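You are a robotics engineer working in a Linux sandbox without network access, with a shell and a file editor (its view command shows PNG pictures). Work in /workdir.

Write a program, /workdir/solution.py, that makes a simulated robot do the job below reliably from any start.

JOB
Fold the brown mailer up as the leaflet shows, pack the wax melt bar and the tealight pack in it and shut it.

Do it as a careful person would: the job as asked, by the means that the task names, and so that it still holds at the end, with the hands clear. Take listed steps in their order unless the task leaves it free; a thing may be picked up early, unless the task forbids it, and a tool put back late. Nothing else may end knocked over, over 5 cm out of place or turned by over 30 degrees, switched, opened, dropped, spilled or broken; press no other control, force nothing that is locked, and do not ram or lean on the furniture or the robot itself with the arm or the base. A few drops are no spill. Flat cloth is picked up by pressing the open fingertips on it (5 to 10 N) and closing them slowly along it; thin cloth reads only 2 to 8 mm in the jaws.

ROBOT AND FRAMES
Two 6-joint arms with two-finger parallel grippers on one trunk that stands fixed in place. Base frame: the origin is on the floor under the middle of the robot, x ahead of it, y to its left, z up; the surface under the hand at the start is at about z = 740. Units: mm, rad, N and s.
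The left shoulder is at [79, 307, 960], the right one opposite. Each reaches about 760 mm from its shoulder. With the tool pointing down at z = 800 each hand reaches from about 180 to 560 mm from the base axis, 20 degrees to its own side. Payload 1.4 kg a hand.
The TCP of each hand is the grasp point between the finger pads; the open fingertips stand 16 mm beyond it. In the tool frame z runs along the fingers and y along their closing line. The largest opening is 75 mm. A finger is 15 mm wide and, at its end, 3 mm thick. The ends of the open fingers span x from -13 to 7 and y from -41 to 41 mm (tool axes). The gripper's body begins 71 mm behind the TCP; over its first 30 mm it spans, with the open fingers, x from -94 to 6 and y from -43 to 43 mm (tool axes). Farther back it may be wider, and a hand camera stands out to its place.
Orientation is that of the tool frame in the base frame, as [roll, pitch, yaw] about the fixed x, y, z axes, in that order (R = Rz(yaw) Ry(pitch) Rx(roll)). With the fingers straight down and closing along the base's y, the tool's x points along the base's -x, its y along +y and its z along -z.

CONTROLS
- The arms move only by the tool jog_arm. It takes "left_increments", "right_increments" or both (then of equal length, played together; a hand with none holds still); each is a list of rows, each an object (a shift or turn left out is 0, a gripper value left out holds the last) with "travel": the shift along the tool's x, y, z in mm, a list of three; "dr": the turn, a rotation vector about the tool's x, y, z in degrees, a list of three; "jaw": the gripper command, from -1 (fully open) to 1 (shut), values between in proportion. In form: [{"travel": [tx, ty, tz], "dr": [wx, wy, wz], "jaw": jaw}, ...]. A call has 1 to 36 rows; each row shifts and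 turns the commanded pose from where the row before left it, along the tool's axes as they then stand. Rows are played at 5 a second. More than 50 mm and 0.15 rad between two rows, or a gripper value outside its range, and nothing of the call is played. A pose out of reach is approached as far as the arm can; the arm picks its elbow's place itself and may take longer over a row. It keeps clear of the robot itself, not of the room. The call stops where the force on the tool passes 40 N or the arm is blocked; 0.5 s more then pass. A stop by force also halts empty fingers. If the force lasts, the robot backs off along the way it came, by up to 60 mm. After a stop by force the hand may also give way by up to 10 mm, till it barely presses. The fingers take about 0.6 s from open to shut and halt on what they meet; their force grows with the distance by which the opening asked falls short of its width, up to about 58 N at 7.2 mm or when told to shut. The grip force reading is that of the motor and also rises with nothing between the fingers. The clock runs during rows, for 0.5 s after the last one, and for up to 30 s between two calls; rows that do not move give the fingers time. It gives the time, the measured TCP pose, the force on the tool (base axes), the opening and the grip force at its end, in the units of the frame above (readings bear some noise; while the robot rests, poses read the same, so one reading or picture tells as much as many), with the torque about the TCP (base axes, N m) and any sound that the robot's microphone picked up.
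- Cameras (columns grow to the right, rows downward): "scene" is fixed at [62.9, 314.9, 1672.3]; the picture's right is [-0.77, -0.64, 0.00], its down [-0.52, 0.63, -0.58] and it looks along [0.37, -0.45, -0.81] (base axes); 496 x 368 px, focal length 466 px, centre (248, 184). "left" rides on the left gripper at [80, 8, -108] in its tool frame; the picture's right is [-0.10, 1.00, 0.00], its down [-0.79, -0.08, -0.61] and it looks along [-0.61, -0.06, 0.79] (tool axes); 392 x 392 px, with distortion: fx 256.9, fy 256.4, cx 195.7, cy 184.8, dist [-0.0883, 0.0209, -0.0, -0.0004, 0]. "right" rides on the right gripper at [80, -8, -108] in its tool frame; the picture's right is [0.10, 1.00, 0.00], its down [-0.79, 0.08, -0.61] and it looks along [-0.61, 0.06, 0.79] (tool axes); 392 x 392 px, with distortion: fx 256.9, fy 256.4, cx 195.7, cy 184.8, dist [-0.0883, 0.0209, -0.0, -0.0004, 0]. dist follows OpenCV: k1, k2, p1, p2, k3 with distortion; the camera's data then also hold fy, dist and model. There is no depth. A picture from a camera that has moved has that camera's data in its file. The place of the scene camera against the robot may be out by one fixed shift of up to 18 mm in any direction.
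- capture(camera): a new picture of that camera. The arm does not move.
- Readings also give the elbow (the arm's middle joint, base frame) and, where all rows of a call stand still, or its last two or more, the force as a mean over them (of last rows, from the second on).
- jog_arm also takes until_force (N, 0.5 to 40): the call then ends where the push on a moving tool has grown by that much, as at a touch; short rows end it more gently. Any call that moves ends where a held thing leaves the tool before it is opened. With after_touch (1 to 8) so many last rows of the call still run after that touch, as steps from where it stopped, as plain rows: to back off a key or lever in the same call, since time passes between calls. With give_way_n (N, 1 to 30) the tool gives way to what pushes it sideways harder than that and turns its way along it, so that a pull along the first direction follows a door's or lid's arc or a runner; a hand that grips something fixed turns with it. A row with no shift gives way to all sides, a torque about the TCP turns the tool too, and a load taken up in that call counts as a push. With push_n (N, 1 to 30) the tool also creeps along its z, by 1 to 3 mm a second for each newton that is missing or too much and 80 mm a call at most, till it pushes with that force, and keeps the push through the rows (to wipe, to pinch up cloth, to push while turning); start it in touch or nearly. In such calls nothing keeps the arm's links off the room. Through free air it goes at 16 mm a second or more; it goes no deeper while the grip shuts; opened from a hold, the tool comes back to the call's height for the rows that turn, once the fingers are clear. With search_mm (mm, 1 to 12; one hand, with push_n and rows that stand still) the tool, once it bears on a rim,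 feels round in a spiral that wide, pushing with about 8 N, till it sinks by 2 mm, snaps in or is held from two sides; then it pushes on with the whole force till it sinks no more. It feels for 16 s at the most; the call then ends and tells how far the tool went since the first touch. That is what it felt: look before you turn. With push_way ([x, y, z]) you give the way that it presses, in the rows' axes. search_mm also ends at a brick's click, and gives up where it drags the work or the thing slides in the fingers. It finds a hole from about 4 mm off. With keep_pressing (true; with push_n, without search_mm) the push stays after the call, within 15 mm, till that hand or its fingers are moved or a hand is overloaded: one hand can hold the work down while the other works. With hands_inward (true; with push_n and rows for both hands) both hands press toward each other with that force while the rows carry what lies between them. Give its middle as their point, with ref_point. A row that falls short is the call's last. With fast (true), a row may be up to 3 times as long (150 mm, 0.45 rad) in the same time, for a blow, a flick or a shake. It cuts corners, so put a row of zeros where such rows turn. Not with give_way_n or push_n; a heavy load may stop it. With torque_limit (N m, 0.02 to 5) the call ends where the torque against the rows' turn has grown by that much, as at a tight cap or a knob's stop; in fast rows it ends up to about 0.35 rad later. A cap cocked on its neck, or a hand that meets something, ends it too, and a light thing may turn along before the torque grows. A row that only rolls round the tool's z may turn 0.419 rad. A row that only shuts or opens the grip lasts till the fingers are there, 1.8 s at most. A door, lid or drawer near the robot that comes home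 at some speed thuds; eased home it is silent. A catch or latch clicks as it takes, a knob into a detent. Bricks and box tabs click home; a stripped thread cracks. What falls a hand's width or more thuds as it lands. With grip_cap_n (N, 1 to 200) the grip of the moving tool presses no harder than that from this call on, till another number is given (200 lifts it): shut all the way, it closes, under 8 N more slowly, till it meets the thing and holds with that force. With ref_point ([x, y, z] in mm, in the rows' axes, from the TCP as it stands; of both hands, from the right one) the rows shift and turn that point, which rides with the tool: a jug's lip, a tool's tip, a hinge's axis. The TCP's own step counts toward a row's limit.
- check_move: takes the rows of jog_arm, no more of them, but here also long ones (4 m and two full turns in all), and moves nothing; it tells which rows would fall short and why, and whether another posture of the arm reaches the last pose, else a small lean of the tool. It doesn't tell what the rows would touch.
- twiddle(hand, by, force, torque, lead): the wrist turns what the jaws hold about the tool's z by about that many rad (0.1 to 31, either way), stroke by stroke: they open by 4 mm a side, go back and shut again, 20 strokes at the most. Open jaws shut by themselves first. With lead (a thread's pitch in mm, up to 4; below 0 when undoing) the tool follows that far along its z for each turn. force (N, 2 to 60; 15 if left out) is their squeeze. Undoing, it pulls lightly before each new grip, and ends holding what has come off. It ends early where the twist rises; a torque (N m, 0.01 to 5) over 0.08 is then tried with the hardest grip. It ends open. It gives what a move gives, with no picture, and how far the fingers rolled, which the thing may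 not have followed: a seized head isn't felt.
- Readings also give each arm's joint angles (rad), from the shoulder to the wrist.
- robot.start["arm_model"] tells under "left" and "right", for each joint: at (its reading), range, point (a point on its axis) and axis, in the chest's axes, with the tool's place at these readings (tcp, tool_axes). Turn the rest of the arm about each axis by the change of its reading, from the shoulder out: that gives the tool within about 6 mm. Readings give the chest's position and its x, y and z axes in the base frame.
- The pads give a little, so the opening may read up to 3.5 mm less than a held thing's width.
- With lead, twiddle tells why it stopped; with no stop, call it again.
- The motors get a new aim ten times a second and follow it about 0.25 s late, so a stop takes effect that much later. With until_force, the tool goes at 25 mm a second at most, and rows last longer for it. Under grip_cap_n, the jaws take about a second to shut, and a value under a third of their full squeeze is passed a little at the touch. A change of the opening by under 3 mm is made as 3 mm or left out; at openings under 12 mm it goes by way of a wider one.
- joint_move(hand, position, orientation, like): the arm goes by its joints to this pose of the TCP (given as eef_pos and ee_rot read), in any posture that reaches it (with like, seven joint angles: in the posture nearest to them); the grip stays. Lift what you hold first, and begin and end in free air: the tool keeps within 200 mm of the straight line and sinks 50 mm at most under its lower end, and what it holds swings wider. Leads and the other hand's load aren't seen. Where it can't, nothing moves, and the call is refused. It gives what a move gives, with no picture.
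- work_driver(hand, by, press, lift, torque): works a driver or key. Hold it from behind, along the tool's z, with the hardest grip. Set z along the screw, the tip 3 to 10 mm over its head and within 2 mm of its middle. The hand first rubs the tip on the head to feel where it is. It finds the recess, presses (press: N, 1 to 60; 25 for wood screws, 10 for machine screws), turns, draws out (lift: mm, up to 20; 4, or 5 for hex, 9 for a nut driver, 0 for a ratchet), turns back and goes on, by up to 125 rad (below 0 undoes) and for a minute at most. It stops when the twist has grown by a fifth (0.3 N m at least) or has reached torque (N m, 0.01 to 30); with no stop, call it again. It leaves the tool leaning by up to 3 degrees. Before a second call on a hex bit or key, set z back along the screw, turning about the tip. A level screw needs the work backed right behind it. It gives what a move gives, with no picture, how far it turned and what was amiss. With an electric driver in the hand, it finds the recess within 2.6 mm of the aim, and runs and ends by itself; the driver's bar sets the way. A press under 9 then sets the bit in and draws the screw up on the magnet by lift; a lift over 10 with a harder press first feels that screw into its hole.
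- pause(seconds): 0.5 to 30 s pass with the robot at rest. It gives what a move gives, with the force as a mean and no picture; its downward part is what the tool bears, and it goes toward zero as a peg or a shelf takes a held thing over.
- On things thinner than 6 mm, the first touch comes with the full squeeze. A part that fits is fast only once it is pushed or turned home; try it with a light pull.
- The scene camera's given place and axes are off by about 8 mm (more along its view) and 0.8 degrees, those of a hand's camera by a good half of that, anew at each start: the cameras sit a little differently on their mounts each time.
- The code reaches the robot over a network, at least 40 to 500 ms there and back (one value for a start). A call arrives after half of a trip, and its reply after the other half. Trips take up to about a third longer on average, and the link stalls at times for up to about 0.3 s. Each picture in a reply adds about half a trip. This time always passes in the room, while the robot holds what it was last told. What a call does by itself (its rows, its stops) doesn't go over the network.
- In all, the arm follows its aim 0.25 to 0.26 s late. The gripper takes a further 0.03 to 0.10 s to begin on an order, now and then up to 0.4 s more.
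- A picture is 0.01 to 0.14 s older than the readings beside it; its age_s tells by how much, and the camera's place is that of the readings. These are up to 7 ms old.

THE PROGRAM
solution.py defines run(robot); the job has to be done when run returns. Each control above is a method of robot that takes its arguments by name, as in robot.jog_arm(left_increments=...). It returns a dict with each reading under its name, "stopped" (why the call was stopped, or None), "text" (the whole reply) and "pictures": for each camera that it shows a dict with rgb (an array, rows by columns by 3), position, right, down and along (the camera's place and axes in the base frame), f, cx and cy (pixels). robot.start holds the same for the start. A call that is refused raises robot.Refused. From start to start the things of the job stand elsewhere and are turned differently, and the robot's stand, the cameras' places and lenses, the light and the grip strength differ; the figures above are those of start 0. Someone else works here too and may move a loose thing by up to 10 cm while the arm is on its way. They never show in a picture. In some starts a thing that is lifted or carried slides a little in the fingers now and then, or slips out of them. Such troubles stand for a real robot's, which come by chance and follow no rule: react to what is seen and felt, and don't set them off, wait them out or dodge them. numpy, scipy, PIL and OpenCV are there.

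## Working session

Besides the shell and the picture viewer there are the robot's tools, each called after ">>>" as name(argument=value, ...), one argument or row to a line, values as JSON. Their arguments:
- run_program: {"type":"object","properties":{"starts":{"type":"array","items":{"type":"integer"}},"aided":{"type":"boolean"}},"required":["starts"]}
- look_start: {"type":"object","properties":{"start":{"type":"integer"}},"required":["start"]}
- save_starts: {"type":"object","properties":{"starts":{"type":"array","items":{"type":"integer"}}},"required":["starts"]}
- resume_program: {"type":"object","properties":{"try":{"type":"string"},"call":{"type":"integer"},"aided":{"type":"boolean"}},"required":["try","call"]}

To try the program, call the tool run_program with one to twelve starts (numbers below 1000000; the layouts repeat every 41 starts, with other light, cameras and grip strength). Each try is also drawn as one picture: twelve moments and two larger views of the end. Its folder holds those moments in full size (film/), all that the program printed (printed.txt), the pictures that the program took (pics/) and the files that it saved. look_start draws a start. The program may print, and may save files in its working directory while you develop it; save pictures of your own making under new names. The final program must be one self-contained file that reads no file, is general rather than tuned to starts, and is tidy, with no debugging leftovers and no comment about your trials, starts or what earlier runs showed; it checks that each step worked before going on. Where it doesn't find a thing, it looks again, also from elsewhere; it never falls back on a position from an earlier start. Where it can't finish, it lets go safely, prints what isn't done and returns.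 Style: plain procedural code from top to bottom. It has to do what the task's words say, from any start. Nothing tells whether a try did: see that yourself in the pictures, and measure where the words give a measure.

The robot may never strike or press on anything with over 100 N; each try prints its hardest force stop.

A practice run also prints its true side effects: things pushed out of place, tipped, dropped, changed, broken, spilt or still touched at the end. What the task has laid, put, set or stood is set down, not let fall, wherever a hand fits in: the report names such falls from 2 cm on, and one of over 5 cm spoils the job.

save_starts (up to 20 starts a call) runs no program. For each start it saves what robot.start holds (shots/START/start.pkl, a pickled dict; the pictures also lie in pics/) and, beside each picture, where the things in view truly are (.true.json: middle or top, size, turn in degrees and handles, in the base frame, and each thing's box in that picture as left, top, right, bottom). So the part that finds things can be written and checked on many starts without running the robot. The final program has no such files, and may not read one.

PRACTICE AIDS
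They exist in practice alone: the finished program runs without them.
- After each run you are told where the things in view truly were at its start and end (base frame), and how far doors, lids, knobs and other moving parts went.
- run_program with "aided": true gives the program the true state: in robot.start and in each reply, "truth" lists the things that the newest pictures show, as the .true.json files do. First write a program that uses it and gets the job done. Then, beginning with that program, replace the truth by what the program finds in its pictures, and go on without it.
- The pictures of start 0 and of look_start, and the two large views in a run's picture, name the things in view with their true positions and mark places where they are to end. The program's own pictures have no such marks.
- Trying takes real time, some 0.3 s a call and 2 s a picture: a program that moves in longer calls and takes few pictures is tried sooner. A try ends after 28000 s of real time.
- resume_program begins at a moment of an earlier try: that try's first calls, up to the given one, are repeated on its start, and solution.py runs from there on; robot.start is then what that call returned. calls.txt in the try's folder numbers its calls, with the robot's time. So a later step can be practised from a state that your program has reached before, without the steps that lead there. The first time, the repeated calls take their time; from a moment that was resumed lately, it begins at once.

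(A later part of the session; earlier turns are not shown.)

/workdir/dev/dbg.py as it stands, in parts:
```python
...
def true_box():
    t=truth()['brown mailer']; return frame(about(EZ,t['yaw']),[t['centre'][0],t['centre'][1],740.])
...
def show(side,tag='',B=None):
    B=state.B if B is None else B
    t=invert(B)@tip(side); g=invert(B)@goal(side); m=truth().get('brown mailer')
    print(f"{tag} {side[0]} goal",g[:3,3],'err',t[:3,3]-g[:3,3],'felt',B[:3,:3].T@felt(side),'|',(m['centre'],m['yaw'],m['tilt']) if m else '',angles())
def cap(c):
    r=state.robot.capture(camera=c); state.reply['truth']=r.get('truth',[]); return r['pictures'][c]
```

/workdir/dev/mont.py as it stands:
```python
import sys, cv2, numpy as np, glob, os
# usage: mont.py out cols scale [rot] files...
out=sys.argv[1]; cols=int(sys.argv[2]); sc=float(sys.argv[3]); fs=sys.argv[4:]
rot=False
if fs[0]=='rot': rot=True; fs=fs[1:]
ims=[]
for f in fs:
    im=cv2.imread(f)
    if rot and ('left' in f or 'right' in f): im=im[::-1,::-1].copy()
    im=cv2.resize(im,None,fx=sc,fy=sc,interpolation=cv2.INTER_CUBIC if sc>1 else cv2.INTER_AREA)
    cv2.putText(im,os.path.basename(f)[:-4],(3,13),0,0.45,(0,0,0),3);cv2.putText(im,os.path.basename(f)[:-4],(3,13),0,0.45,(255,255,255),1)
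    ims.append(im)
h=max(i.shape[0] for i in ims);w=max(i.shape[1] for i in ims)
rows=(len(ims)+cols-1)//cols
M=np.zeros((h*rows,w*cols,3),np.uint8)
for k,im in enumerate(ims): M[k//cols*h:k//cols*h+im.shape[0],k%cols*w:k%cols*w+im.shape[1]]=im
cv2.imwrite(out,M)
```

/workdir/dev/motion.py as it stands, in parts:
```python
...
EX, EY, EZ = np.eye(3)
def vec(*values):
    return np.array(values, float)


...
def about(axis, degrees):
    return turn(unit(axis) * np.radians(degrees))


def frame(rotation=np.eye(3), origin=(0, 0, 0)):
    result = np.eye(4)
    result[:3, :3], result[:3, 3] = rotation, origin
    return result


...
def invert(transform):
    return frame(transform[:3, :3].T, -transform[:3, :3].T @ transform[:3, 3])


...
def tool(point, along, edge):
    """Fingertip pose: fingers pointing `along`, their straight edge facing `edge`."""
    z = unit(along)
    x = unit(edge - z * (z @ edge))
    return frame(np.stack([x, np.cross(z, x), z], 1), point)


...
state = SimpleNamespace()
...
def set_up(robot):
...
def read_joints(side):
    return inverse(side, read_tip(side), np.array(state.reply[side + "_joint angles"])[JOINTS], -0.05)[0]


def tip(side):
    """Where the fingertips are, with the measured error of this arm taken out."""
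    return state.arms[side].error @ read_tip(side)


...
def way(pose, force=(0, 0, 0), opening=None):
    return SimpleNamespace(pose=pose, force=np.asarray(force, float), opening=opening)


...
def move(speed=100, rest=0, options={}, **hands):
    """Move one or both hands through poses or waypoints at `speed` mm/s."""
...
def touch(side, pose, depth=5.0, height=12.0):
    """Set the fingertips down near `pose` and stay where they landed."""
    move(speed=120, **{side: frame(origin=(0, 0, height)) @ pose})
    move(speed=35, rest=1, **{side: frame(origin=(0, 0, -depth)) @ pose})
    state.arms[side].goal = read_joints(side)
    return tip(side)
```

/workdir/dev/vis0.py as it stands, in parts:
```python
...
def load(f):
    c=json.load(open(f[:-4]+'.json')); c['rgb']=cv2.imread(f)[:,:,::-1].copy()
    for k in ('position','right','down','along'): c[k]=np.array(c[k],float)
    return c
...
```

```bash
cd /workdir/dev; ls; cat motion.py; cat dbg.py; cat b.sh last.sh
```

```text
b.sh
dbg.py
e1.py
e2.py
e3.py
e4.py
e5.py
e6.py
e7.py
e8.py
e9.py
kin.py
last.sh
lib0.py
mont.py
motion.py
plot.py
t1.py
t2.py
t3.py
t4.py
t5.py
vis0.py
import numpy as np
import cv2
from types import SimpleNamespace
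from scipy.spatial.transform import Rotation

# ---------------------------------------------------------------- geometry

SIDES = ("left", "right")
TABLE_Z = 740.0
EX, EY, EZ = np.eye(3)


def vec(*values):
    return np.array(values, float)


def unit(v):
    v = np.asarray(v, float)
    return v / np.linalg.norm(v)


def turn(rotvec):
    return cv2.Rodrigues(np.asarray(rotvec, float))[0]


def rotvec_of(matrix):
    return Rotation.from_matrix(matrix).as_rotvec()


def about(axis, degrees):
    return turn(unit(axis) * np.radians(degrees))


def frame(rotation=np.eye(3), origin=(0, 0, 0)):
    result = np.eye(4)
    result[:3, :3], result[:3, 3] = rotation, origin
    return result


def apply(transform, points):
    return np.asarray(points, float) @ transform[:3, :3].T + transform[:3, 3]


def invert(transform):
    return frame(transform[:3, :3].T, -transform[:3, :3].T @ transform[:3, 3])


def blend(a, b, share):
    rotation = a[:3, :3] @ turn(share * rotvec_of(a[:3, :3].T @ b[:3, :3]))
    return frame(rotation, a[:3, 3] + share * (b[:3, 3] - a[:3, 3]))


def tool(point, along, edge):
    """Fingertip pose: fingers pointing `along`, their straight edge facing `edge`."""
    z = unit(along)
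    x = unit(edge - z * (z @ edge))
    return frame(np.stack([x, np.cross(z, x), z], 1), point)


# ---------------------------------------------------------------- arms

JOINTS = [0, 1, 3, 4, 5, 6]
TIP = frame(origin=(0, 0, 16))
STIFFNESS = vec(80, 80, 80, 10, 10, 10)
LAG = np.radians([0.45, 0.95, 0.87, 0.85, 0.75, 0.65])
SAG = np.radians([0.0, -0.12, -0.05, -0.15, 0.0, 0.0])
ROW_MM, ROW_RAD = 46.0, 0.14

state = SimpleNamespace()


class Trouble(Exception):
    """A step did not work and cannot be repeated."""


def set_up(robot):
    state.robot, state.reply, state.arms = robot, robot.start, {}
    chest = vec(*robot.start["chest position"])
    for side in SIDES:
        model = robot.start["arm_model"][side]
        home = frame(Rotation.from_matrix(np.array(model["tool_axes"]).T).as_matrix(), model["tcp"] + chest)
        arm = SimpleNamespace(
            at=np.array(model["at"])[JOINTS], limits=np.array(model["range"])[JOINTS],
            points=np.array(model["point"])[JOINTS] + chest,
            axes=np.array([unit(model["axis"][j]) for j in JOINTS]), home=home @ TIP,
            jaw=-1.0, error=np.eye(4), lean=np.zeros(6))
        state.arms[side] = arm
        arm.aim = read_tip(side)
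        arm.goal = read_joints(side)


def forward(side, q):
    """Fingertip pose, Jacobian and joint places at the joint angles q."""
    arm = state.arms[side]
    rotation, shift = np.eye(3), np.zeros(3)
    points, axes = np.empty((6, 3)), np.empty((6, 3))
    for j in range(6):
        points[j], axes[j] = rotation @ arm.points[j] + shift, rotation @ arm.axes[j]
        rotation = rotation @ turn(arm.axes[j] * (q[j] - arm.at[j]))
        shift = points[j] - rotation @ arm.points[j]
    pose = frame(rotation, shift) @ arm.home
    return pose, np.vstack([np.cross(axes, pose[:3, 3] - points).T, axes.T]), points


def inverse(side, pose, q, margin=0.035):
    """Joint angles for a fingertip pose; where it is out of reach the lean gives way, not the place."""
    low, high = state.arms[side].limits.T + [[margin], [-margin]]
    low = np.maximum(low, [-9, -9, 0.42, -9, -9, -9])
    weight = vec(1, 1, 1, 25, 25, 25)
    q = np.clip(q, low, high)
    for _ in range(60):
        now, jacobian, _ = forward(side, q)
        miss = np.r_[pose[:3, 3] - now[:3, 3], cv2.Rodrigues(pose[:3, :3] @ now[:3, :3].T)[0].ravel()]
        jacobian = jacobian * weight[:, None]
        for _ in range(3):
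            step = np.linalg.solve(jacobian.T @ jacobian + 2.0 * np.eye(6), jacobian.T @ (miss * weight))
            stuck = ((q <= low) & (step < 0)) | ((q >= high) & (step > 0))
            if not stuck.any():
                break
            jacobian[:, stuck] = 0
        q = np.clip(q + step * min(1.0, 0.3 / (np.abs(step).max() + 1e-9)), low, high)
        if np.abs(step).max() < 1e-4:
            break
    return q, np.linalg.norm(miss[:3]), np.degrees(np.linalg.norm(miss[3:]))


def read_tip(side):
    rotation = Rotation.from_euler("xyz", state.reply[side + "_ee_rot"]).as_matrix()
    return frame(rotation, state.reply[side + "_eef_pos"]) @ TIP


def read_joints(side):
    return inverse(side, read_tip(side), np.array(state.reply[side + "_joint angles"])[JOINTS], -0.05)[0]


def tip(side):
    """Where the fingertips are, with the measured error of this arm taken out."""
    return state.arms[side].error @ read_tip(side)


def goal(side):
    return state.arms[side].error @ forward(side, state.arms[side].goal)[0]


def jaw_for(opening):
    return float(np.clip(1 - opening / 37.5, -1, 1))


def way(pose, force=(0, 0, 0), opening=None):
    return SimpleNamespace(pose=pose, force=np.asarray(force, float), opening=opening)


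def plan_rows(side, ways, counts):
    """Rows that lead through the waypoints; each joint is led by its friction and by the wanted force."""
    arm = state.arms[side]
    rows, q, start, force = [], arm.goal, goal(side), getattr(arm, "force", np.zeros(3))
    undo = invert(arm.error)
    for point, count in zip(ways, counts):
        for k in range(1, count + 1):
            new, _, _ = inverse(side, undo @ blend(start, point.pose, k / count), q)
            arm.lean = np.clip(arm.lean + (new - q) / np.radians(0.12), -1, 1)
            q = new
            torque = forward(side, q)[1][:3].T @ (force + (point.force - force) * k / count) / 1000
            order = np.clip(q + LAG * arm.lean + SAG + torque / STIFFNESS, *(arm.limits.T + [[0.005], [-0.005]]))
            rows.append((forward(side, order)[0], point.opening))
        start, force = point.pose, point.force
    arm.goal, arm.force = q, force
    return rows


def play(rows, **options):
    """Send absolute fingertip aims, row by row, as increments; long rows are split."""
    increments = {side: [] for side in rows}
    for k in range(len(next(iter(rows.values())))):
        steps = {side: invert(state.arms[side].aim @ invert(TIP)) @ rows[side][k][0] @ invert(TIP) for side in rows}
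        parts = max(int(np.ceil(max(np.linalg.norm(step[:3, 3]) / ROW_MM,
                                    np.linalg.norm(rotvec_of(step[:3, :3])) / ROW_RAD, 1e-9))) for step in steps.values())
        for side, step in steps.items():
            arm = state.arms[side]
            arm.aim, opening = rows[side][k]
            if opening is not None:
                arm.jaw = jaw_for(opening)
            for part in range(parts):
                piece = invert(blend(np.eye(4), step, part / parts)) @ blend(np.eye(4), step, (part + 1) / parts)
                increments[side].append({"travel": piece[:3, 3].tolist(), "jaw": arm.jaw,
                                         "dr": np.degrees(rotvec_of(piece[:3, :3])).tolist()})
    total = len(next(iter(increments.values())))
    for first in range(0, total, 36):
        state.reply = state.robot.jog_arm(**{side + "_increments": part[first:first + 36]
                                             for side, part in increments.items()}, **options)
        if state.reply["stopped"]:
            print("STOP", state.reply["stopped"])
            raise Trouble(state.reply["stopped"])
        if "short" in state.reply["text"]:
            print("SHORT", [line for line in state.reply["text"].splitlines() if "short" in line])
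            raise Trouble("short")


def move(speed=100, rest=0, options={}, **hands):
    """Move one or both hands through poses or waypoints at `speed` mm/s."""
    paths = {}
    for side, path in hands.items():
        path = path if isinstance(path, list) else [path]
        paths[side] = [way(point) if isinstance(point, np.ndarray) else point for point in path]
    length = max(len(path) for path in paths.values())
    counts = np.ones(length, int)
    for side, path in paths.items():
        path += [path[-1]] * (length - len(path))
        poses = [goal(side)] + [point.pose for point in path]
        for k, (a, b) in enumerate(zip(poses, poses[1:])):
            span = max(np.linalg.norm(b[:3, 3] - a[:3, 3]), 200 * np.linalg.norm(rotvec_of(a[:3, :3].T @ b[:3, :3])))
            counts[k] = max(counts[k], int(np.ceil(span / (speed / 5) - 0.2)))
    rows = {side: plan_rows(side, path, counts) for side, path in paths.items()}
    play({side: part + [part[-1]] * rest for side, part in rows.items()}, **options)


def felt(side):
    """Force of the fingertips on the work, from the give of the joints."""
    arm = state.arms[side]
    q = read_joints(side)
    order = inverse(side, arm.aim, q, -0.05)[0]
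    torque = STIFFNESS * (order - q - SAG)
    doubt = STIFFNESS * LAG
    jacobian = forward(side, q)[1][:3].T / 1000
    return np.linalg.lstsq(jacobian / doubt[:, None], torque / doubt, rcond=None)[0]


def touch(side, pose, depth=5.0, height=12.0):
    """Set the fingertips down near `pose` and stay where they landed."""
    move(speed=120, **{side: frame(origin=(0, 0, height)) @ pose})
    move(speed=35, rest=1, **{side: frame(origin=(0, 0, -depth)) @ pose})
    state.arms[side].goal = read_joints(side)
    return tip(side)

# ---- development helpers
import pickle, time
np.set_printoptions(precision=1,suppress=True,linewidth=200)
def truth():
    return {t['name'].replace('brown mailer ',''):t for t in state.reply.get('truth',[])}
def true_box():
    t=truth()['brown mailer']; return frame(about(EZ,t['yaw']),[t['centre'][0],t['centre'][1],740.])
def angles():
    ab=lambda n:''.join(w[0] for w in n.split())
    return ' '.join(f"{ab(n)}={t['now']:.0f}" for n,t in sorted(truth().items()) if 'now' in t and abs(t['now'])>0.9)
def show(side,tag='',B=None):
    B=state.B if B is None else B
    t=invert(B)@tip(side); g=invert(B)@goal(side); m=truth().get('brown mailer')
    print(f"{tag} {side[0]} goal",g[:3,3],'err',t[:3,3]-g[:3,3],'felt',B[:3,:3].T@felt(side),'|',(m['centre'],m['yaw'],m['tilt']) if m else '',angles())
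def cap(c):
    r=state.robot.capture(camera=c); state.reply['truth']=r.get('truth',[]); return r['pictures'][c]
#!/bin/bash
cd /workdir/dev; cat "$@" > ../solution.py
#!/bin/bash
# usage: last.sh [cols] [scale] [n-th last]
cd /workdir/dev; R=$(ls -d ../runs/*/ | tail -${3:-1} | head -1); P=$R/pics
python3 mont.py ../v/m.png ${1:-4} ${2:-1} rot $(ls $P/*.png | grep -v /000_)
```

```bash
cd /workdir/dev; cat e9.py; cat vis0.py; cat mont.py; ls ../runs; ls ../start0 ../start0/pics
```

```text
def run(robot):
    set_up(robot); B=state.B=true_box()
    T=lambda p,a,e: state.B@tool(vec(*p),vec(*a),vec(*e))
    hold=lambda z: T((10,30,z),(0.55,0.0,-1),(-1,-0.5,0))
    op=30
    move(speed=150,left=way(hold(60),opening=0),right=way(T((35,-110,60),(0,.4,-1),(1,0,0)),opening=op))
    p=touch('left',hold(3)); move(left=way(p,(0,0,-12)),rest=2); show('left'); cap('right')
    for tilt,push in ((25,8),(25,16),(25,26),(10,16),(35,16)):
        B=state.B=true_box()
        th=np.radians(tilt); a=vec(0,np.sin(th),-np.cos(th)); n=vec(0,np.cos(th),np.sin(th))
        S=lambda y,z: T(vec(30,y,z)+n*op/2,a,(1,0,0))
        at=lambda:(invert(B)@tip('right'))[:3,3]-n*op/2
        p=touch('right',S(-122,0),depth=3); z0=at()[2]; print('--',tilt,push,'touch',at())
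        move(speed=15,right=[way(S(-114.5+8,z0-1.5))],rest=1); print('edge',at(),B[:3,:3].T@felt('right'))
        move(speed=20,right=[way(S(-114.5+push,z0))],rest=0); print('push',at(),B[:3,:3].T@felt('right'))
        for z in range(3,46,3):
            ph=np.arcsin(z/63)
            move(speed=20,right=S(-114.5+push+63*(1-np.cos(ph)),z0+z)); w=truth()['front wall']['now']
            q=at(); print(z,q[1:],B[:3,:3].T@felt('right'),'wall',w,'edge z %.1f'%(63*np.sin(np.radians(w))))
            if q[2]-z0-63*np.sin(np.radians(w))>6: break
        move(speed=100,right=[S(-130,q[2]+15),S(-130,20)])
        if truth()['front wall']['now']>3: break
    show('right')
import numpy as np, cv2, json
from scipy.spatial.transform import Rotation as Rot
def load(f):
    c=json.load(open(f[:-4]+'.json')); c['rgb']=cv2.imread(f)[:,:,::-1].copy()
    for k in ('position','right','down','along'): c[k]=np.array(c[k],float)
    return c
def camRt(c):
    R=np.array([c['right'],c['down'],c['along']]); u,_,v=np.linalg.svd(R); return (u@v).T,np.array(c['position'],float)
def proj(c,P,R=None,t=None):
    if R is None: R,t=camRt(c)
    q=(np.asarray(P,float)-t)@R; z=np.maximum(q[...,2],1e-3); x=q[...,0]/z; y=q[...,1]/z
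    if 'dist' in c:
        k1,k2,p1,p2,k3=c['dist']; r2=np.minimum(x*x+y*y,2.0); d=1+k1*r2+k2*r2*r2+k3*r2**3
        x,y=x*d+2*p1*x*y+p2*(r2+2*x*x),y*d+p1*(r2+2*y*y)+2*p2*x*y
    return np.stack([c['f']*x+c['cx'],c.get('fy',c['f'])*y+c['cy']],-1)
def ortho(c,B,b,xr,yr,s,R=None,t=None):
    X,Y=np.meshgrid(np.arange(xr[0],xr[1],1/s),np.arange(yr[1],yr[0],-1/s))
    P=np.stack([X,Y,0*X],-1)@B.T+b
    uv=proj(c,P,R,t).astype(np.float32)
    return cv2.remap(c['rgb'],uv[...,0],uv[...,1],cv2.INTER_CUBIC)
import sys, cv2, numpy as np, glob, os
# usage: mont.py out cols scale [rot] files...
out=sys.argv[1]; cols=int(sys.argv[2]); sc=float(sys.argv[3]); fs=sys.argv[4:]
rot=False
if fs[0]=='rot': rot=True; fs=fs[1:]
ims=[]
for f in fs:
    im=cv2.imread(f)
    if rot and ('left' in f or 'right' in f): im=im[::-1,::-1].copy()
    im=cv2.resize(im,None,fx=sc,fy=sc,interpolation=cv2.INTER_CUBIC if sc>1 else cv2.INTER_AREA)
    cv2.putText(im,os.path.basename(f)[:-4],(3,13),0,0.45,(0,0,0),3);cv2.putText(im,os.path.basename(f)[:-4],(3,13),0,0.45,(255,255,255),1)
    ims.append(im)
h=max(i.shape[0] for i in ims);w=max(i.shape[1] for i in ims)
rows=(len(ims)+cols-1)//cols
M=np.zeros((h*rows,w*cols,3),np.uint8)
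for k,im in enumerate(ims): M[k//cols*h:k//cols*h+im.shape[0],k%cols*w:k%cols*w+im.shape[1]]=im
cv2.imwrite(out,M)
002_start1
004_start0
005_start0
006_start20
006_start9
007_start35
008_start9
009_start35
010_start35
011_start35
012_start35
013_start35
../start0:
pics

../start0/pics:
000_left.json
000_left.png
000_right.json
000_right.png
000_scene.json
000_scene.png
```

View /workdir/start0/pics/000_scene.png

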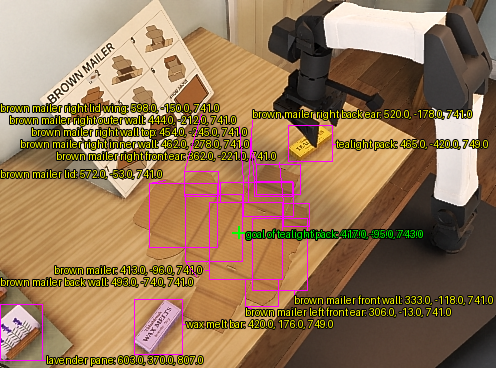

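```bash
cd /workdir; ls; ls v | head -50; cat shots/0/pics/000_scene.true.json | head -c 6000; ls runs/013_start35 runs/012_start35; cat runs/012_start35/printed.txt | tail -40
```

```text
dev
pics
runs
shots
solution.py
start0
v
m.png
m2.png
s0.png
{"time_s": 0.0, "things": [{"name": "brown mailer", "centre": [413.0, -96.0, 741.0], "size": [176.0, 103.0, 3.0], "yaw": -75.0, "tilt": 0, "foot_top_z": [740.0, 743.0], "box": [209, 202, 282, 279]}, {"name": "wax melt bar", "centre": [420.0, 176.0, 749.0], "size": [100.0, 42.0, 18.0], "yaw": -83.0, "tilt": 0, "foot_top_z": [740.0, 758.0], "box": [134, 299, 182, 354]}, {"name": "brown mailer inside", "top": [417.0, -95.0, 743.0], "size": [132.0, 76.0], "yaw": -75.0}, {"name": "tealight pack", "centre": [465.0, -420.0, 749.0], "size": [120.0, 42.0, 19.0], "yaw": -99.0, "tilt": 0, "foot_top_z": [740.0, 759.0], "box": [288, 125, 332, 161]}, {"name": "brown mailer right front ear", "centre": [362.0, -221.0, 741.0], "handles": [[371.0, -236.0, 741.0]], "moves": "turns", "axis": [-0.97, -0.26, 0.0], "pivot": [354.0, -200.0, 741.0], "now": -0.0, "shut_open": [90.0, 0.0], "box": [283, 203, 309, 226]}, {"name": "brown mailer right inner wall", "centre": [462.0, -278.0, 741.0], "handles": [[468.0, -301.0, 741.0]], "moves": "turns", "axis": [-0.97, -0.26, 0.0], "pivot": [454.0, -249.0, 741.0], "now": -0.0, "shut_open": [90.0, 0.0], "box": [256, 164, 300, 194]}, {"name": "brown mailer right wall top", "centre": [454.0, -245.0, 741.0], "moves": "turns", "axis": [-0.97, -0.26, 0.0], "pivot": [453.0, -242.0, 741.0], "now": -0.0, "shut_open": [90.0, 0.0], "box": [254, 181, 292, 196]}, {"name": "brown mailer right outer wall", "centre": [444.0, -212.0, 741.0], "moves": "turns", "axis": [-0.97, -0.26, 0.0], "pivot": [436.0, -181.0, 741.0], "now":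 -0.0, "shut_open": [90.0, 0.0], "box": [243, 182, 293, 216]}, {"name": "brown mailer right back ear", "centre": [520.0, -178.0, 741.0], "handles": [[521.0, -196.0, 741.0]], "moves": "turns", "axis": [-0.97, -0.26, 0.0], "pivot": [516.0, -156.0, 741.0], "now": 0.0, "shut_open": [90.0, 0.0], "box": [220, 182, 248, 202]}, {"name": "brown mailer front wall", "centre": [333.0, -118.0, 741.0], "moves": "turns", "axis": [-0.26, 0.97, 0.0], "pivot": [363.0, -109.0, 741.0], "now": 0.0, "shut_open": [90.0, 0.0], "box": [252, 218, 307, 290]}, {"name": "brown mailer back wall", "centre": [493.0, -74.0, 741.0], "moves": "turns", "axis": [0.26, -0.97, 0.0], "pivot": [463.0, -82.0, 741.0], "now": -0.0, "shut_open": [90.0, 0.0], "box": [185, 194, 242, 261]}, {"name": "lavender pane", "centre": [603.0, 370.0, 807.0], "size": [87.0, 3.0, 112.0], "yaw": -90.0, "tilt": 0, "foot_top_z": [751.0, 863.0], "box": [0, 304, 42, 360]}, {"name": "brown mailer right lid wing", "centre": [598.0, -150.0, 741.0], "handles": [[613.0, -169.0, 741.0]], "moves": "turns", "axis": [-0.97, -0.26, 0.0], "pivot": [590.0, -128.0, 741.0], "now": 0.0, "shut_open": [90.0, 0.0], "box": [184, 171, 218, 196]}, {"name": "heather pane", "centre": [603.0, 495.0, 807.0], "size": [87.0, 3.0, 112.0], "yaw": -90.0, "tilt": 0, "foot_top_z": [751.0, 863.0]}, {"name": "brown mailer left front ear", "centre": [306.0, -13.0, 741.0], "handles": [[306.0, 4.0, 741.0]], "moves": "turns", "axis": [0.97, 0.26, 0.0], "pivot": [310.0, -36.0, 741.0], "now": -0.0, "shut_open": [90.0, 0.0], "box": [245, 279, 278, 306]}, {"name": "brown mailer lid", "centre": [572.0, -53.0, 741.0], "moves": "turns", "axis": [0.26, -0.97, 0.0], "pivot": [524.0, -66.0, 741.0], "now": -0.0, "shut_open": [90.0, 0.0], "box": [149, 183, 217, 247]}]}runs/012_start35:
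calls.txt
film
film.png
pics
printed.txt
solution.py

runs/013_start35:
calls.txt
film
film.png
pics
printed.txt
solution.py
right hand would fall short: row 22, 23, 24, 25, 26, 27, 28, 29, 30, 31, 32 (row 22: the arm would meet the robot's body; short by 10.0 mm and 0.0 rad; no clear posture reaches the last pose from here)
air l goal [ 0. 15. 40.] err [-2.3 -0.6 -6.9] felt [ 0.1 -0.4  3.2] | ([486.0, 11.0, 741.0], -92.0, 0) 
air l goal [ 0.  0. 40.] err [-0.7 -1.9 -7.5] felt [ 0.  -0.1  3.2] | ([486.0, 11.0, 741.0], -92.0, 0) 
air l goal [  0. -15.  40.] err [ 0.7 -2.3 -6. ] felt [0.  0.2 2.6] | ([486.0, 11.0, 741.0], -92.0, 0) 
N l goal [-2.5 32.2  4.4] err [-1.1 -0.5 -1.1] felt [ 0.6  1.3 -9.8] | ([486.0, 11.0, 741.0], -92.0, 0) 
 l goal [-2.5 22.2  4.4] err [ 1.2  8.3 -0.4] felt [-0.1 -1.6 -3.2] | ([486.0, 11.0, 741.0], -92.0, 0) 
[7.6, -4.5, 3.3]
 l goal [-2.5 12.2  4.4] err [ 1.1 14.3 -0.2] felt [-0.1 -2.5 -2.3] | ([483.0, 11.0, 741.0], -91.0, 0) 
[7.9, -3.7, 3.0]
 l goal [-2.5  2.2  4.4] err [-0.3 13.7 -0.1] felt [-0.  -2.8 -2.1] | ([475.0, 12.0, 741.0], -91.0, 0) 
[7.8, -3.7, 3.5]
up l goal [-2.5  2.2 34.4] err [-1.8  0.8 -1.8] felt [-0.2 -2.4  4.7] | ([472.0, 13.0, 742.0], -91.0, 0) 
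N l goal [-6.8 35.7  4.3] err [-1.2 -1.6 -2.3] felt [ -0.2   1.6 -15.4] | ([472.0, 13.0, 741.0], -91.0, 0) 
 l goal [-6.8 25.7  4.3] err [ 1.3  6.2 -1.6] felt [-0.2 -1.4 -8.7] | ([472.0, 13.0, 741.0], -91.0, 0) 
[7.2, -4.9, 10.4]
 l goal [-6.8 15.7  4.3] err [ 1.3 15.  -2.2] felt [-0.3 -3.4 -6.7] | ([472.0, 13.0, 741.0], -91.0, 0) 
[6.8, -4.2, 7.4]
 l goal [-6.8  5.7  4.3] err [ 0.4 18.8 -1.7] felt [-0.4 -4.2 -5.7] | ([467.0, 13.0, 741.0], -91.0, 0) 
[6.7, -3.0, 7.7]
up l goal [-6.8  5.7 34.3] err [0.1 1.2 0.6] felt [-0.  -1.6  3.5] | ([454.0, 16.0, 742.0], -91.0, 0) 
N l goal [-0.8 29.6  4.2] err [-2.9 -5.7 -5.4] felt [ -0.1   0.1 -22.2] | ([454.0, 16.0, 741.0], -91.0, 0) 
 l goal [-0.8 19.6  4.2] err [ 0.5  3.7 -3.7] felt [ -0.6  -1.8 -15.7] | ([454.0, 16.0, 741.0], -91.0, 0) 
[4.9, -1.4, 16.2]
 l goal [-0.8  9.6  4.2] err [ 0.1 12.6 -4. ] felt [ -0.6  -3.3 -13.7] | ([454.0, 16.0, 741.0], -91.0, 0) 
[6.8, -2.2, 13.1]
STOP stopped in row 3 (left hand): the arm was blocked (hand on something outside); the commanded pose is now the measured one
Traceback (most recent call last):
  File "solution.py", line 272, in run
    move(speed=20,left=way(frame(origin=B[:3,:3]@vec(0,-y,0))@p,(0,0,-N))); show('left'); print(state.reply['left_force'])
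    ~~~~^^^^^^^^^^^^^^^^^^^^^^^^^^^^^^^^^^^^^^^^^^^^^^^^^^^^^^^^^^^^^^^^^^
  File "solution.py", line 211, in move
    play({side: part + [part[-1]] * rest for side, part in rows.items()}, **options)
    ~~~~^^^^^^^^^^^^^^^^^^^^^^^^^^^^^^^^^^^^^^^^^^^^^^^^^^^^^^^^^^^^^^^^^^^^^^^^^^^^
  File "solution.py", line 193, in play
    raise Trouble(state.reply["stopped"])
<run_path>.Trouble: stopped in row 3 (left hand): the arm was blocked (hand on something outside); the commanded pose is now the measured one
```

```bash
cd /workdir/dev; sed -i 's/T((10,30,z),(0.55,0.0,-1)/T((-30,15,z),(0.45,0.0,-1)/' e9.py; ./b.sh motion.py dbg.py e9.py
```

```text
(no output)
```

>>> run_program(
  starts=[35],
  aided=true,
)

```text
start 35: the program crashed; ended at 47 s after 35 calls; force stops 0; side effects: order box is still touched; order box front is still touched; picture: runs/014_start35/film.png
truly, at the start (base frame, mm): brown mailer middle [486.0, 11.0, 741.0], turned -92.0 degrees; wax melt bar middle [470.0, 294.0, 749.0], turned -107.0 degrees; brown mailer inside top [490.0, 10.0, 743.0], turned -92.0 degrees; tealight pack middle [482.0, -339.0, 749.0], turned -95.0 degrees; brown mailer left front ear middle [407.0, 120.0, 741.0], turned to -0.0 degrees (shut 90.0, open 0.0); brown mailer front wall middle [403.0, 13.0, 741.0], turned to 0.0 degrees (shut 90.0, open 0.0); brown mailer left outer wall middle [489.0, 130.0, 741.0], turned to -0.0 degrees (shut 90.0, open 0.0); brown mailer left wall top middle [490.0, 165.0, 741.0], turned to -0.0 degrees (shut 90.0, open 0.0); brown mailer left inner wall middle [491.0, 199.0, 741.0], turned to -0.0 degrees (shut 90.0, open 0.0); brown mailer right front ear middle [401.0, -95.0, 741.0], turned to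 -0.0 degrees (shut 90.0, open 0.0); brown mailer left back ear middle [570.0, 116.0, 741.0], turned to 0.0 degrees (shut 90.0, open 0.0); brown mailer back wall middle [569.0, 8.0, 741.0], turned to -0.0 degrees (shut 90.0, open 0.0); brown mailer right outer wall middle [482.0, -109.0, 741.0], turned to -0.0 degrees (shut 90.0, open 0.0); brown mailer right wall top middle [481.0, -144.0, 741.0], turned to -0.0 degrees (shut 90.0, open 0.0); brown mailer right back ear middle [564.0, -99.0, 741.0], turned to 0.0 degrees (shut 90.0, open 0.0); brown mailer right inner wall middle [480.0, -178.0, 741.0], turned to -0.0 degrees (shut 90.0, open 0.0)
truly, at the end (base frame, mm): brown mailer middle [487.0, 10.0, 741.0], turned -91.0 degrees; wax melt bar middle [470.0, 294.0, 749.0], turned -107.0 degrees; brown mailer inside top [491.0, 10.0, 743.0], turned -91.0 degrees; tealight pack middle [482.0, -339.0, 749.0], turned -95.0 degrees; brown mailer front wall middle [405.0, 12.0, 742.0], turned to 0.2 degrees (shut 90.0, open 0.0); brown mailer back wall middle [571.0, 9.0, 742.0], turned to 0.0 degrees (shut 90.0, open 0.0); brown mailer right front ear middle [404.0, -96.0, 742.0], turned to 0.0 degrees (shut 90.0, open 0.0); brown mailer left outer wall middle [489.0, 130.0, 742.0], turned to 0.0 degrees (shut 90.0, open 0.0); brown mailer left back ear middle [571.0, 117.0, 742.0], turned to 0.0 degrees (shut 90.0, open 0.0); brown mailer left wall top middle [490.0, 165.0, 742.0], turned to -0.0 degrees (shut 90.0, open 0.0); brown mailer left front ear middle [408.0, 119.0, 742.0], turned to 0.0 degrees (shut 90.0, open 0.0); brown mailer right outer wall middle [486.0, -110.0, 742.0], turned to 0.0 degrees (shut 90.0, open 0.0); brown mailer lid middle [652.0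, 8.0, 742.0], turned to -0.0 degrees (shut 90.0, open 0.0); brown mailer left inner wall middle [490.0, 199.0, 742.0], turned to -0.0 degrees (shut 90.0, open 0.0); brown mailer left lid wing middle [653.0, 108.0, 742.0], turned to 0.0 degrees (shut 90.0, open 0.0); brown mailer right wall top middle [485.0, -145.0, 742.0], turned to -0.0 degrees (shut 90.0, open 0.0)
truly, parts that move: brown mailer left front ear turns from 90 (shut) to 0 (open) degrees: -0 at the start, -0 to -0 on the way, 0 at the end; brown mailer front wall turns from 90 (shut) to 0 (open) degrees: 0 at the start, 0 to 0.2 on the way, 0.2 at the end; brown mailer left outer wall turns from 90 (shut) to 0 (open) degrees: -0 at the start, -0 to -0 on the way, 0 at the end; brown mailer left wall top turns from 90 (shut) to 0 (open) degrees: -0 at the start, -0 to -0 on the way, -0 at the end; brown mailer left inner wall turns from 90 (shut) to 0 (open) degrees: -0 at the start, -0 to -0 on the way, -0 at the end; brown mailer right front ear turns from 90 (shut) to 0 (open) degrees: -0 at the start, -0 to -0 on the way, 0 at the end; brown mailer left back ear turns from 90 (shut) to 0 (open) degrees: 0 at the start, 0 to 0 on the way, 0 at the end; brown mailer back wall turns from 90 (shut) to 0 (open) degrees: -0 at the start, -0 to -0 on the way, 0 at the end
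 l goal [-31.1  18.6   5. ] err [-1.4 -0.7 -2.4] felt [  0.4  -0.1 -13.4] | ([486.0, 11.0, 741.0], -92.0, 0) 
-- 25 8 touch [  27.3 -124.3    0.6]
edge [  30.1 -106.4    3.7] [ 0.4  1.5 -3.6]
push [  30.4 -104.4    4.5] [-0.  -0.3 -0.1]
3 [-104.    5.] [-0.  -1.1  1.1] wall 0.0 edge z 0.0
6 [-104.7    5.1] [ 0.1 -1.5  1.9] wall 0.0 edge z 0.0
9 [-105.     5.3] [-0.1 -1.8  2.6] wall 0.0 edge z 0.0
12 [-105.5    7.5] [-0.  -1.8  2.5] wall 0.0 edge z 0.0
-- 25 16 touch [  33.  -120.3    0.4]
edge [  32.7 -115.1    0.4] [ 0.6  3.  -4.2]
push [  33.  -114.4    0. ] [ 0.7  4.6 -5. ]
3 [-114.1    1.4] [ 0.1  3.3 -0.8] wall 0.0 edge z 0.0
6 [-101.2    6.6] [0.  0.4 1.7] wall -0.0 edge z -0.0
-- 25 26 touch [  30.9 -120.2    0.5]
edge [  30.  -114.2    1.9] [ 0.9  3.1 -5.1]
push [  30.2 -112.8    1.5] [ 1.1  7.1 -7.9]
3 [-111.9    2. ] [ 0.6  5.3 -3. ] wall -0.0 edge z -0.0
6 [-111.5    2.3] [ 0.6  4.7 -2. ] wall 0.0 edge z 0.0
9 [-111.3    2.5] [ 0.7  4.2 -1.1] wall 0.0 edge z 0.0
12 [-97.6   6.8] [0.1 1.  2. ] wall -0.0 edge z -0.0
-- 10 16 touch [  31.2 -120.3    0.7]
edge [  31.2 -115.6    1.2] [ 0.8  1.6 -3.2]
push [  31.7 -115.1    0.7] [ 0.9  2.6 -3.2]
SHORT ['right hand out of reach, approached as far as the arm can: row 1 (row 1: the arm would meet the other arm; short by 3.0 mm and 0.0 rad)']
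Traceback (most recent call last):
  File "solution.py", line 268, in run
    move(speed=20,right=S(-114.5+push+63*(1-np.cos(ph)),z0+z)); w=truth()['front wall']['now']
    ~~~~^^^^^^^^^^^^^^^^^^^^^^^^^^^^^^^^^^^^^^^^^^^^^^^^^^^^^^
  File "solution.py", line 214, in move
    play({side: part + [part[-1]] * rest for side, part in rows.items()}, **options)
    ~~~~^^^^^^^^^^^^^^^^^^^^^^^^^^^^^^^^^^^^^^^^^^^^^^^^^^^^^^^^^^^^^^^^^^^^^^^^^^^^
  File "solution.py", line 196, in play
    raise Trouble("short")
<run_path>.Trouble: short
```

```bash
cd /workdir/dev; python3 - <<'E'
import json
for s in range(40):
    import glob
    T={}
    for f in glob.glob(f'/workdir/shots/{s}/pics/*.true.json'):
        for t in json.load(open(f))['things']: T[t['name']]=t
    g=lambda n:(T[n]['centre'][:2],T[n]['yaw']) if n in T else None
    print(s,g('brown mailer'),g('wax melt bar'),g('tealight pack'))
E
cat > e10.py <<'E'
def run(robot):
    set_up(robot); B=state.B=true_box()
    T=lambda p,a,e: state.B@tool(vec(*p),vec(*a),vec(*e))
    hold=lambda z: T((-30,0,z),(0.3,0.1,-1),(-1,-0.5,0))
    S=lambda x,z,t=0: T((x+6,0,z),(-np.sin(np.radians(t)),0,-np.cos(np.radians(t))),(-1,0,0))
    move(speed=150,left=way(hold(60),opening=0),right=way(S(235,60),opening=40))
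    p=touch('left',hold(3)); move(left=way(p,(0,0,-12)),rest=2); show('left')
    p=touch('right',S(234,0,-3),depth=3); show('right','touch'); z0=(invert(B)@p)[2,3]; cap('right')
    move(speed=15,right=[way(S(219.3-5,z0,-3),B[:3,:3]@vec(-1,0,-2))],rest=1); show('right','edge'); cap('right')
    state.arms['right'].goal=read_joints('right'); p=tip('right')
    move(right=way(p,B[:3,:3]@vec(-3,0,-3)),rest=1); show('right','edge')
    move(right=way(p,B[:3,:3]@vec(-3,0,-3),opening=0),rest=8,options=dict(grip_cap_n=20)); show('right','shut'); print(state.reply['right_opening'],state.reply['right_finger_force']); cap('right')
    if state.reply['right_opening']<10: return
    p=tip('right'); state.arms['right'].goal=read_joints('right')
    for a in (5,10,20,30,45,60,0):
        R=B@frame(origin=(100,0,1.5))@frame(about(EY,-a))@frame(origin=(-100,0,-1.5))@invert(B)
        move(speed=40,right=R@p,rest=1); show('right',a); print(state.reply['right_opening'])
        if a in (20,60): cap('scene')
E
./b.sh motion.py dbg.py e10.py
```

```text
0 ([413.0, -96.0], -75.0) ([420.0, 176.0], -83.0) ([465.0, -420.0], -99.0)
1 ([310.0, -194.0], -85.0) ([412.0, 173.0], -110.0) ([425.0, -410.0], -106.0)
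2 ([287.0, -116.0], -115.0) ([368.0, 229.0], -93.0) ([355.0, -368.0], -83.0)
3 ([396.0, -69.0], -105.0) ([384.0, 268.0], -115.0) ([397.0, -419.0], -85.0)
4 ([423.0, -18.0], -112.0) ([430.0, 238.0], -112.0) ([419.0, -413.0], -92.0)
5 ([478.0, 6.0], -63.0) ([496.0, 259.0], -80.0) ([471.0, -382.0], -72.0)
6 ([393.0, -81.0], -98.0) ([472.0, 248.0], -64.0) ([449.0, -391.0], -88.0)
7 ([336.0, -43.0], -77.0) ([386.0, 268.0], -85.0) ([418.0, -358.0], -127.0)
8 ([450.0, 124.0], -66.0) ([454.0, 403.0], -87.0) ([427.0, -265.0], -88.0)
9 ([360.0, -29.0], -89.0) ([401.0, 260.0], -82.0) ([421.0, -362.0], -75.0)
10 ([452.0, 112.0], -62.0) ([474.0, 361.0], -99.0) ([438.0, -280.0], -98.0)
11 ([313.0, -119.0], -126.0) ([361.0, 231.0], -115.0) ([377.0, -415.0], -91.0)
12 ([361.0, -154.0], -60.0) ([349.0, 264.0], -127.0) ([375.0, -413.0], -87.0)
13 ([363.0, -36.0], -131.0) ([414.0, 246.0], -91.0) ([379.0, -358.0], -68.0)
14 ([471.0, 59.0], -114.0) ([489.0, 319.0], -102.0) ([502.0, -295.0], -74.0)
15 ([329.0, 17.0], -92.0) ([365.0, 366.0], -104.0) ([350.0, -312.0], -74.0)
16 ([447.0, -92.0], -76.0) ([430.0, 258.0], -83.0) ([428.0, -404.0], -77.0)
17 ([422.0, 88.0], -120.0) ([400.0, 350.0], -104.0) ([404.0, -252.0], -65.0)
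18 ([410.0, -32.0], -120.0) ([465.0, 289.0], -111.0) ([462.0, -363.0], -89.0)
19 ([368.0, 9.0], -53.0) ([342.0, 278.0], -94.0) ([371.0, -387.0], -97.0)
20 ([351.0, -59.0], -84.0) ([424.0, 264.0], -85.0) ([427.0, -384.0], -90.0)
21 ([488.0, -109.0], -102.0) ([520.0, 213.0], -100.0) ([483.0, -423.0], -128.0)
22 ([454.0, -30.0], -113.0) ([447.0, 361.0], -112.0) ([441.0, -310.0], -71.0)
23 ([364.0, -71.0], -54.0) ([387.0, 266.0], -103.0) ([423.0, -386.0], -104.0)
24 ([402.0, 56.0], -108.0) ([466.0, 329.0], -111.0) ([423.0, -340.0], -82.0)
25 ([309.0, -109.0], -101.0) ([330.0, 231.0], -105.0) ([375.0, -389.0], -112.0)
26 ([397.0, -144.0], -41.0) ([391.0, 209.0], -96.0) ([392.0, -364.0], -92.0)
27 ([507.0, 88.0], 149.0) ([525.0, 331.0], -79.0) ([480.0, -256.0], -101.0)
28 ([516.0, -117.0], 34.0) ([498.0, 240.0], -90.0) ([498.0, -380.0], -90.0)
29 ([351.0, -42.0], -87.0) ([404.0, 312.0], -67.0) ([380.0, -339.0], -90.0)
30 ([433.0, 34.0], -96.0) ([464.0, 330.0], -69.0) ([476.0, -328.0], -64.0)
31 ([368.0, -88.0], -89.0) ([387.0, 236.0], -100.0) ([407.0, -413.0], -103.0)
32 ([334.0, -18.0], -151.0) ([329.0, 240.0], -50.0) ([338.0, -366.0], -66.0)
33 ([388.0, 111.0], -120.0) ([407.0, 372.0], -93.0) ([391.0, -307.0], -114.0)
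34 ([362.0, -123.0], -9.0) ([370.0, 265.0], -115.0) ([404.0, -362.0], -70.0)
35 ([486.0, 11.0], -92.0) ([470.0, 294.0], -107.0) ([482.0, -339.0], -95.0)
36 ([336.0, -32.0], -129.0) ([372.0, 253.0], -95.0) ([408.0, -414.0], -91.0)
37 ([418.0, 85.0], -105.0) ([419.0, 374.0], -96.0) ([405.0, -258.0], -86.0)
38 ([361.0, -83.0], -50.0) ([351.0, 295.0], -118.0) ([347.0, -339.0], -91.0)
39 ([378.0, -16.0], -104.0) ([426.0, 281.0], -92.0) ([371.0, -345.0], -121.0)
```

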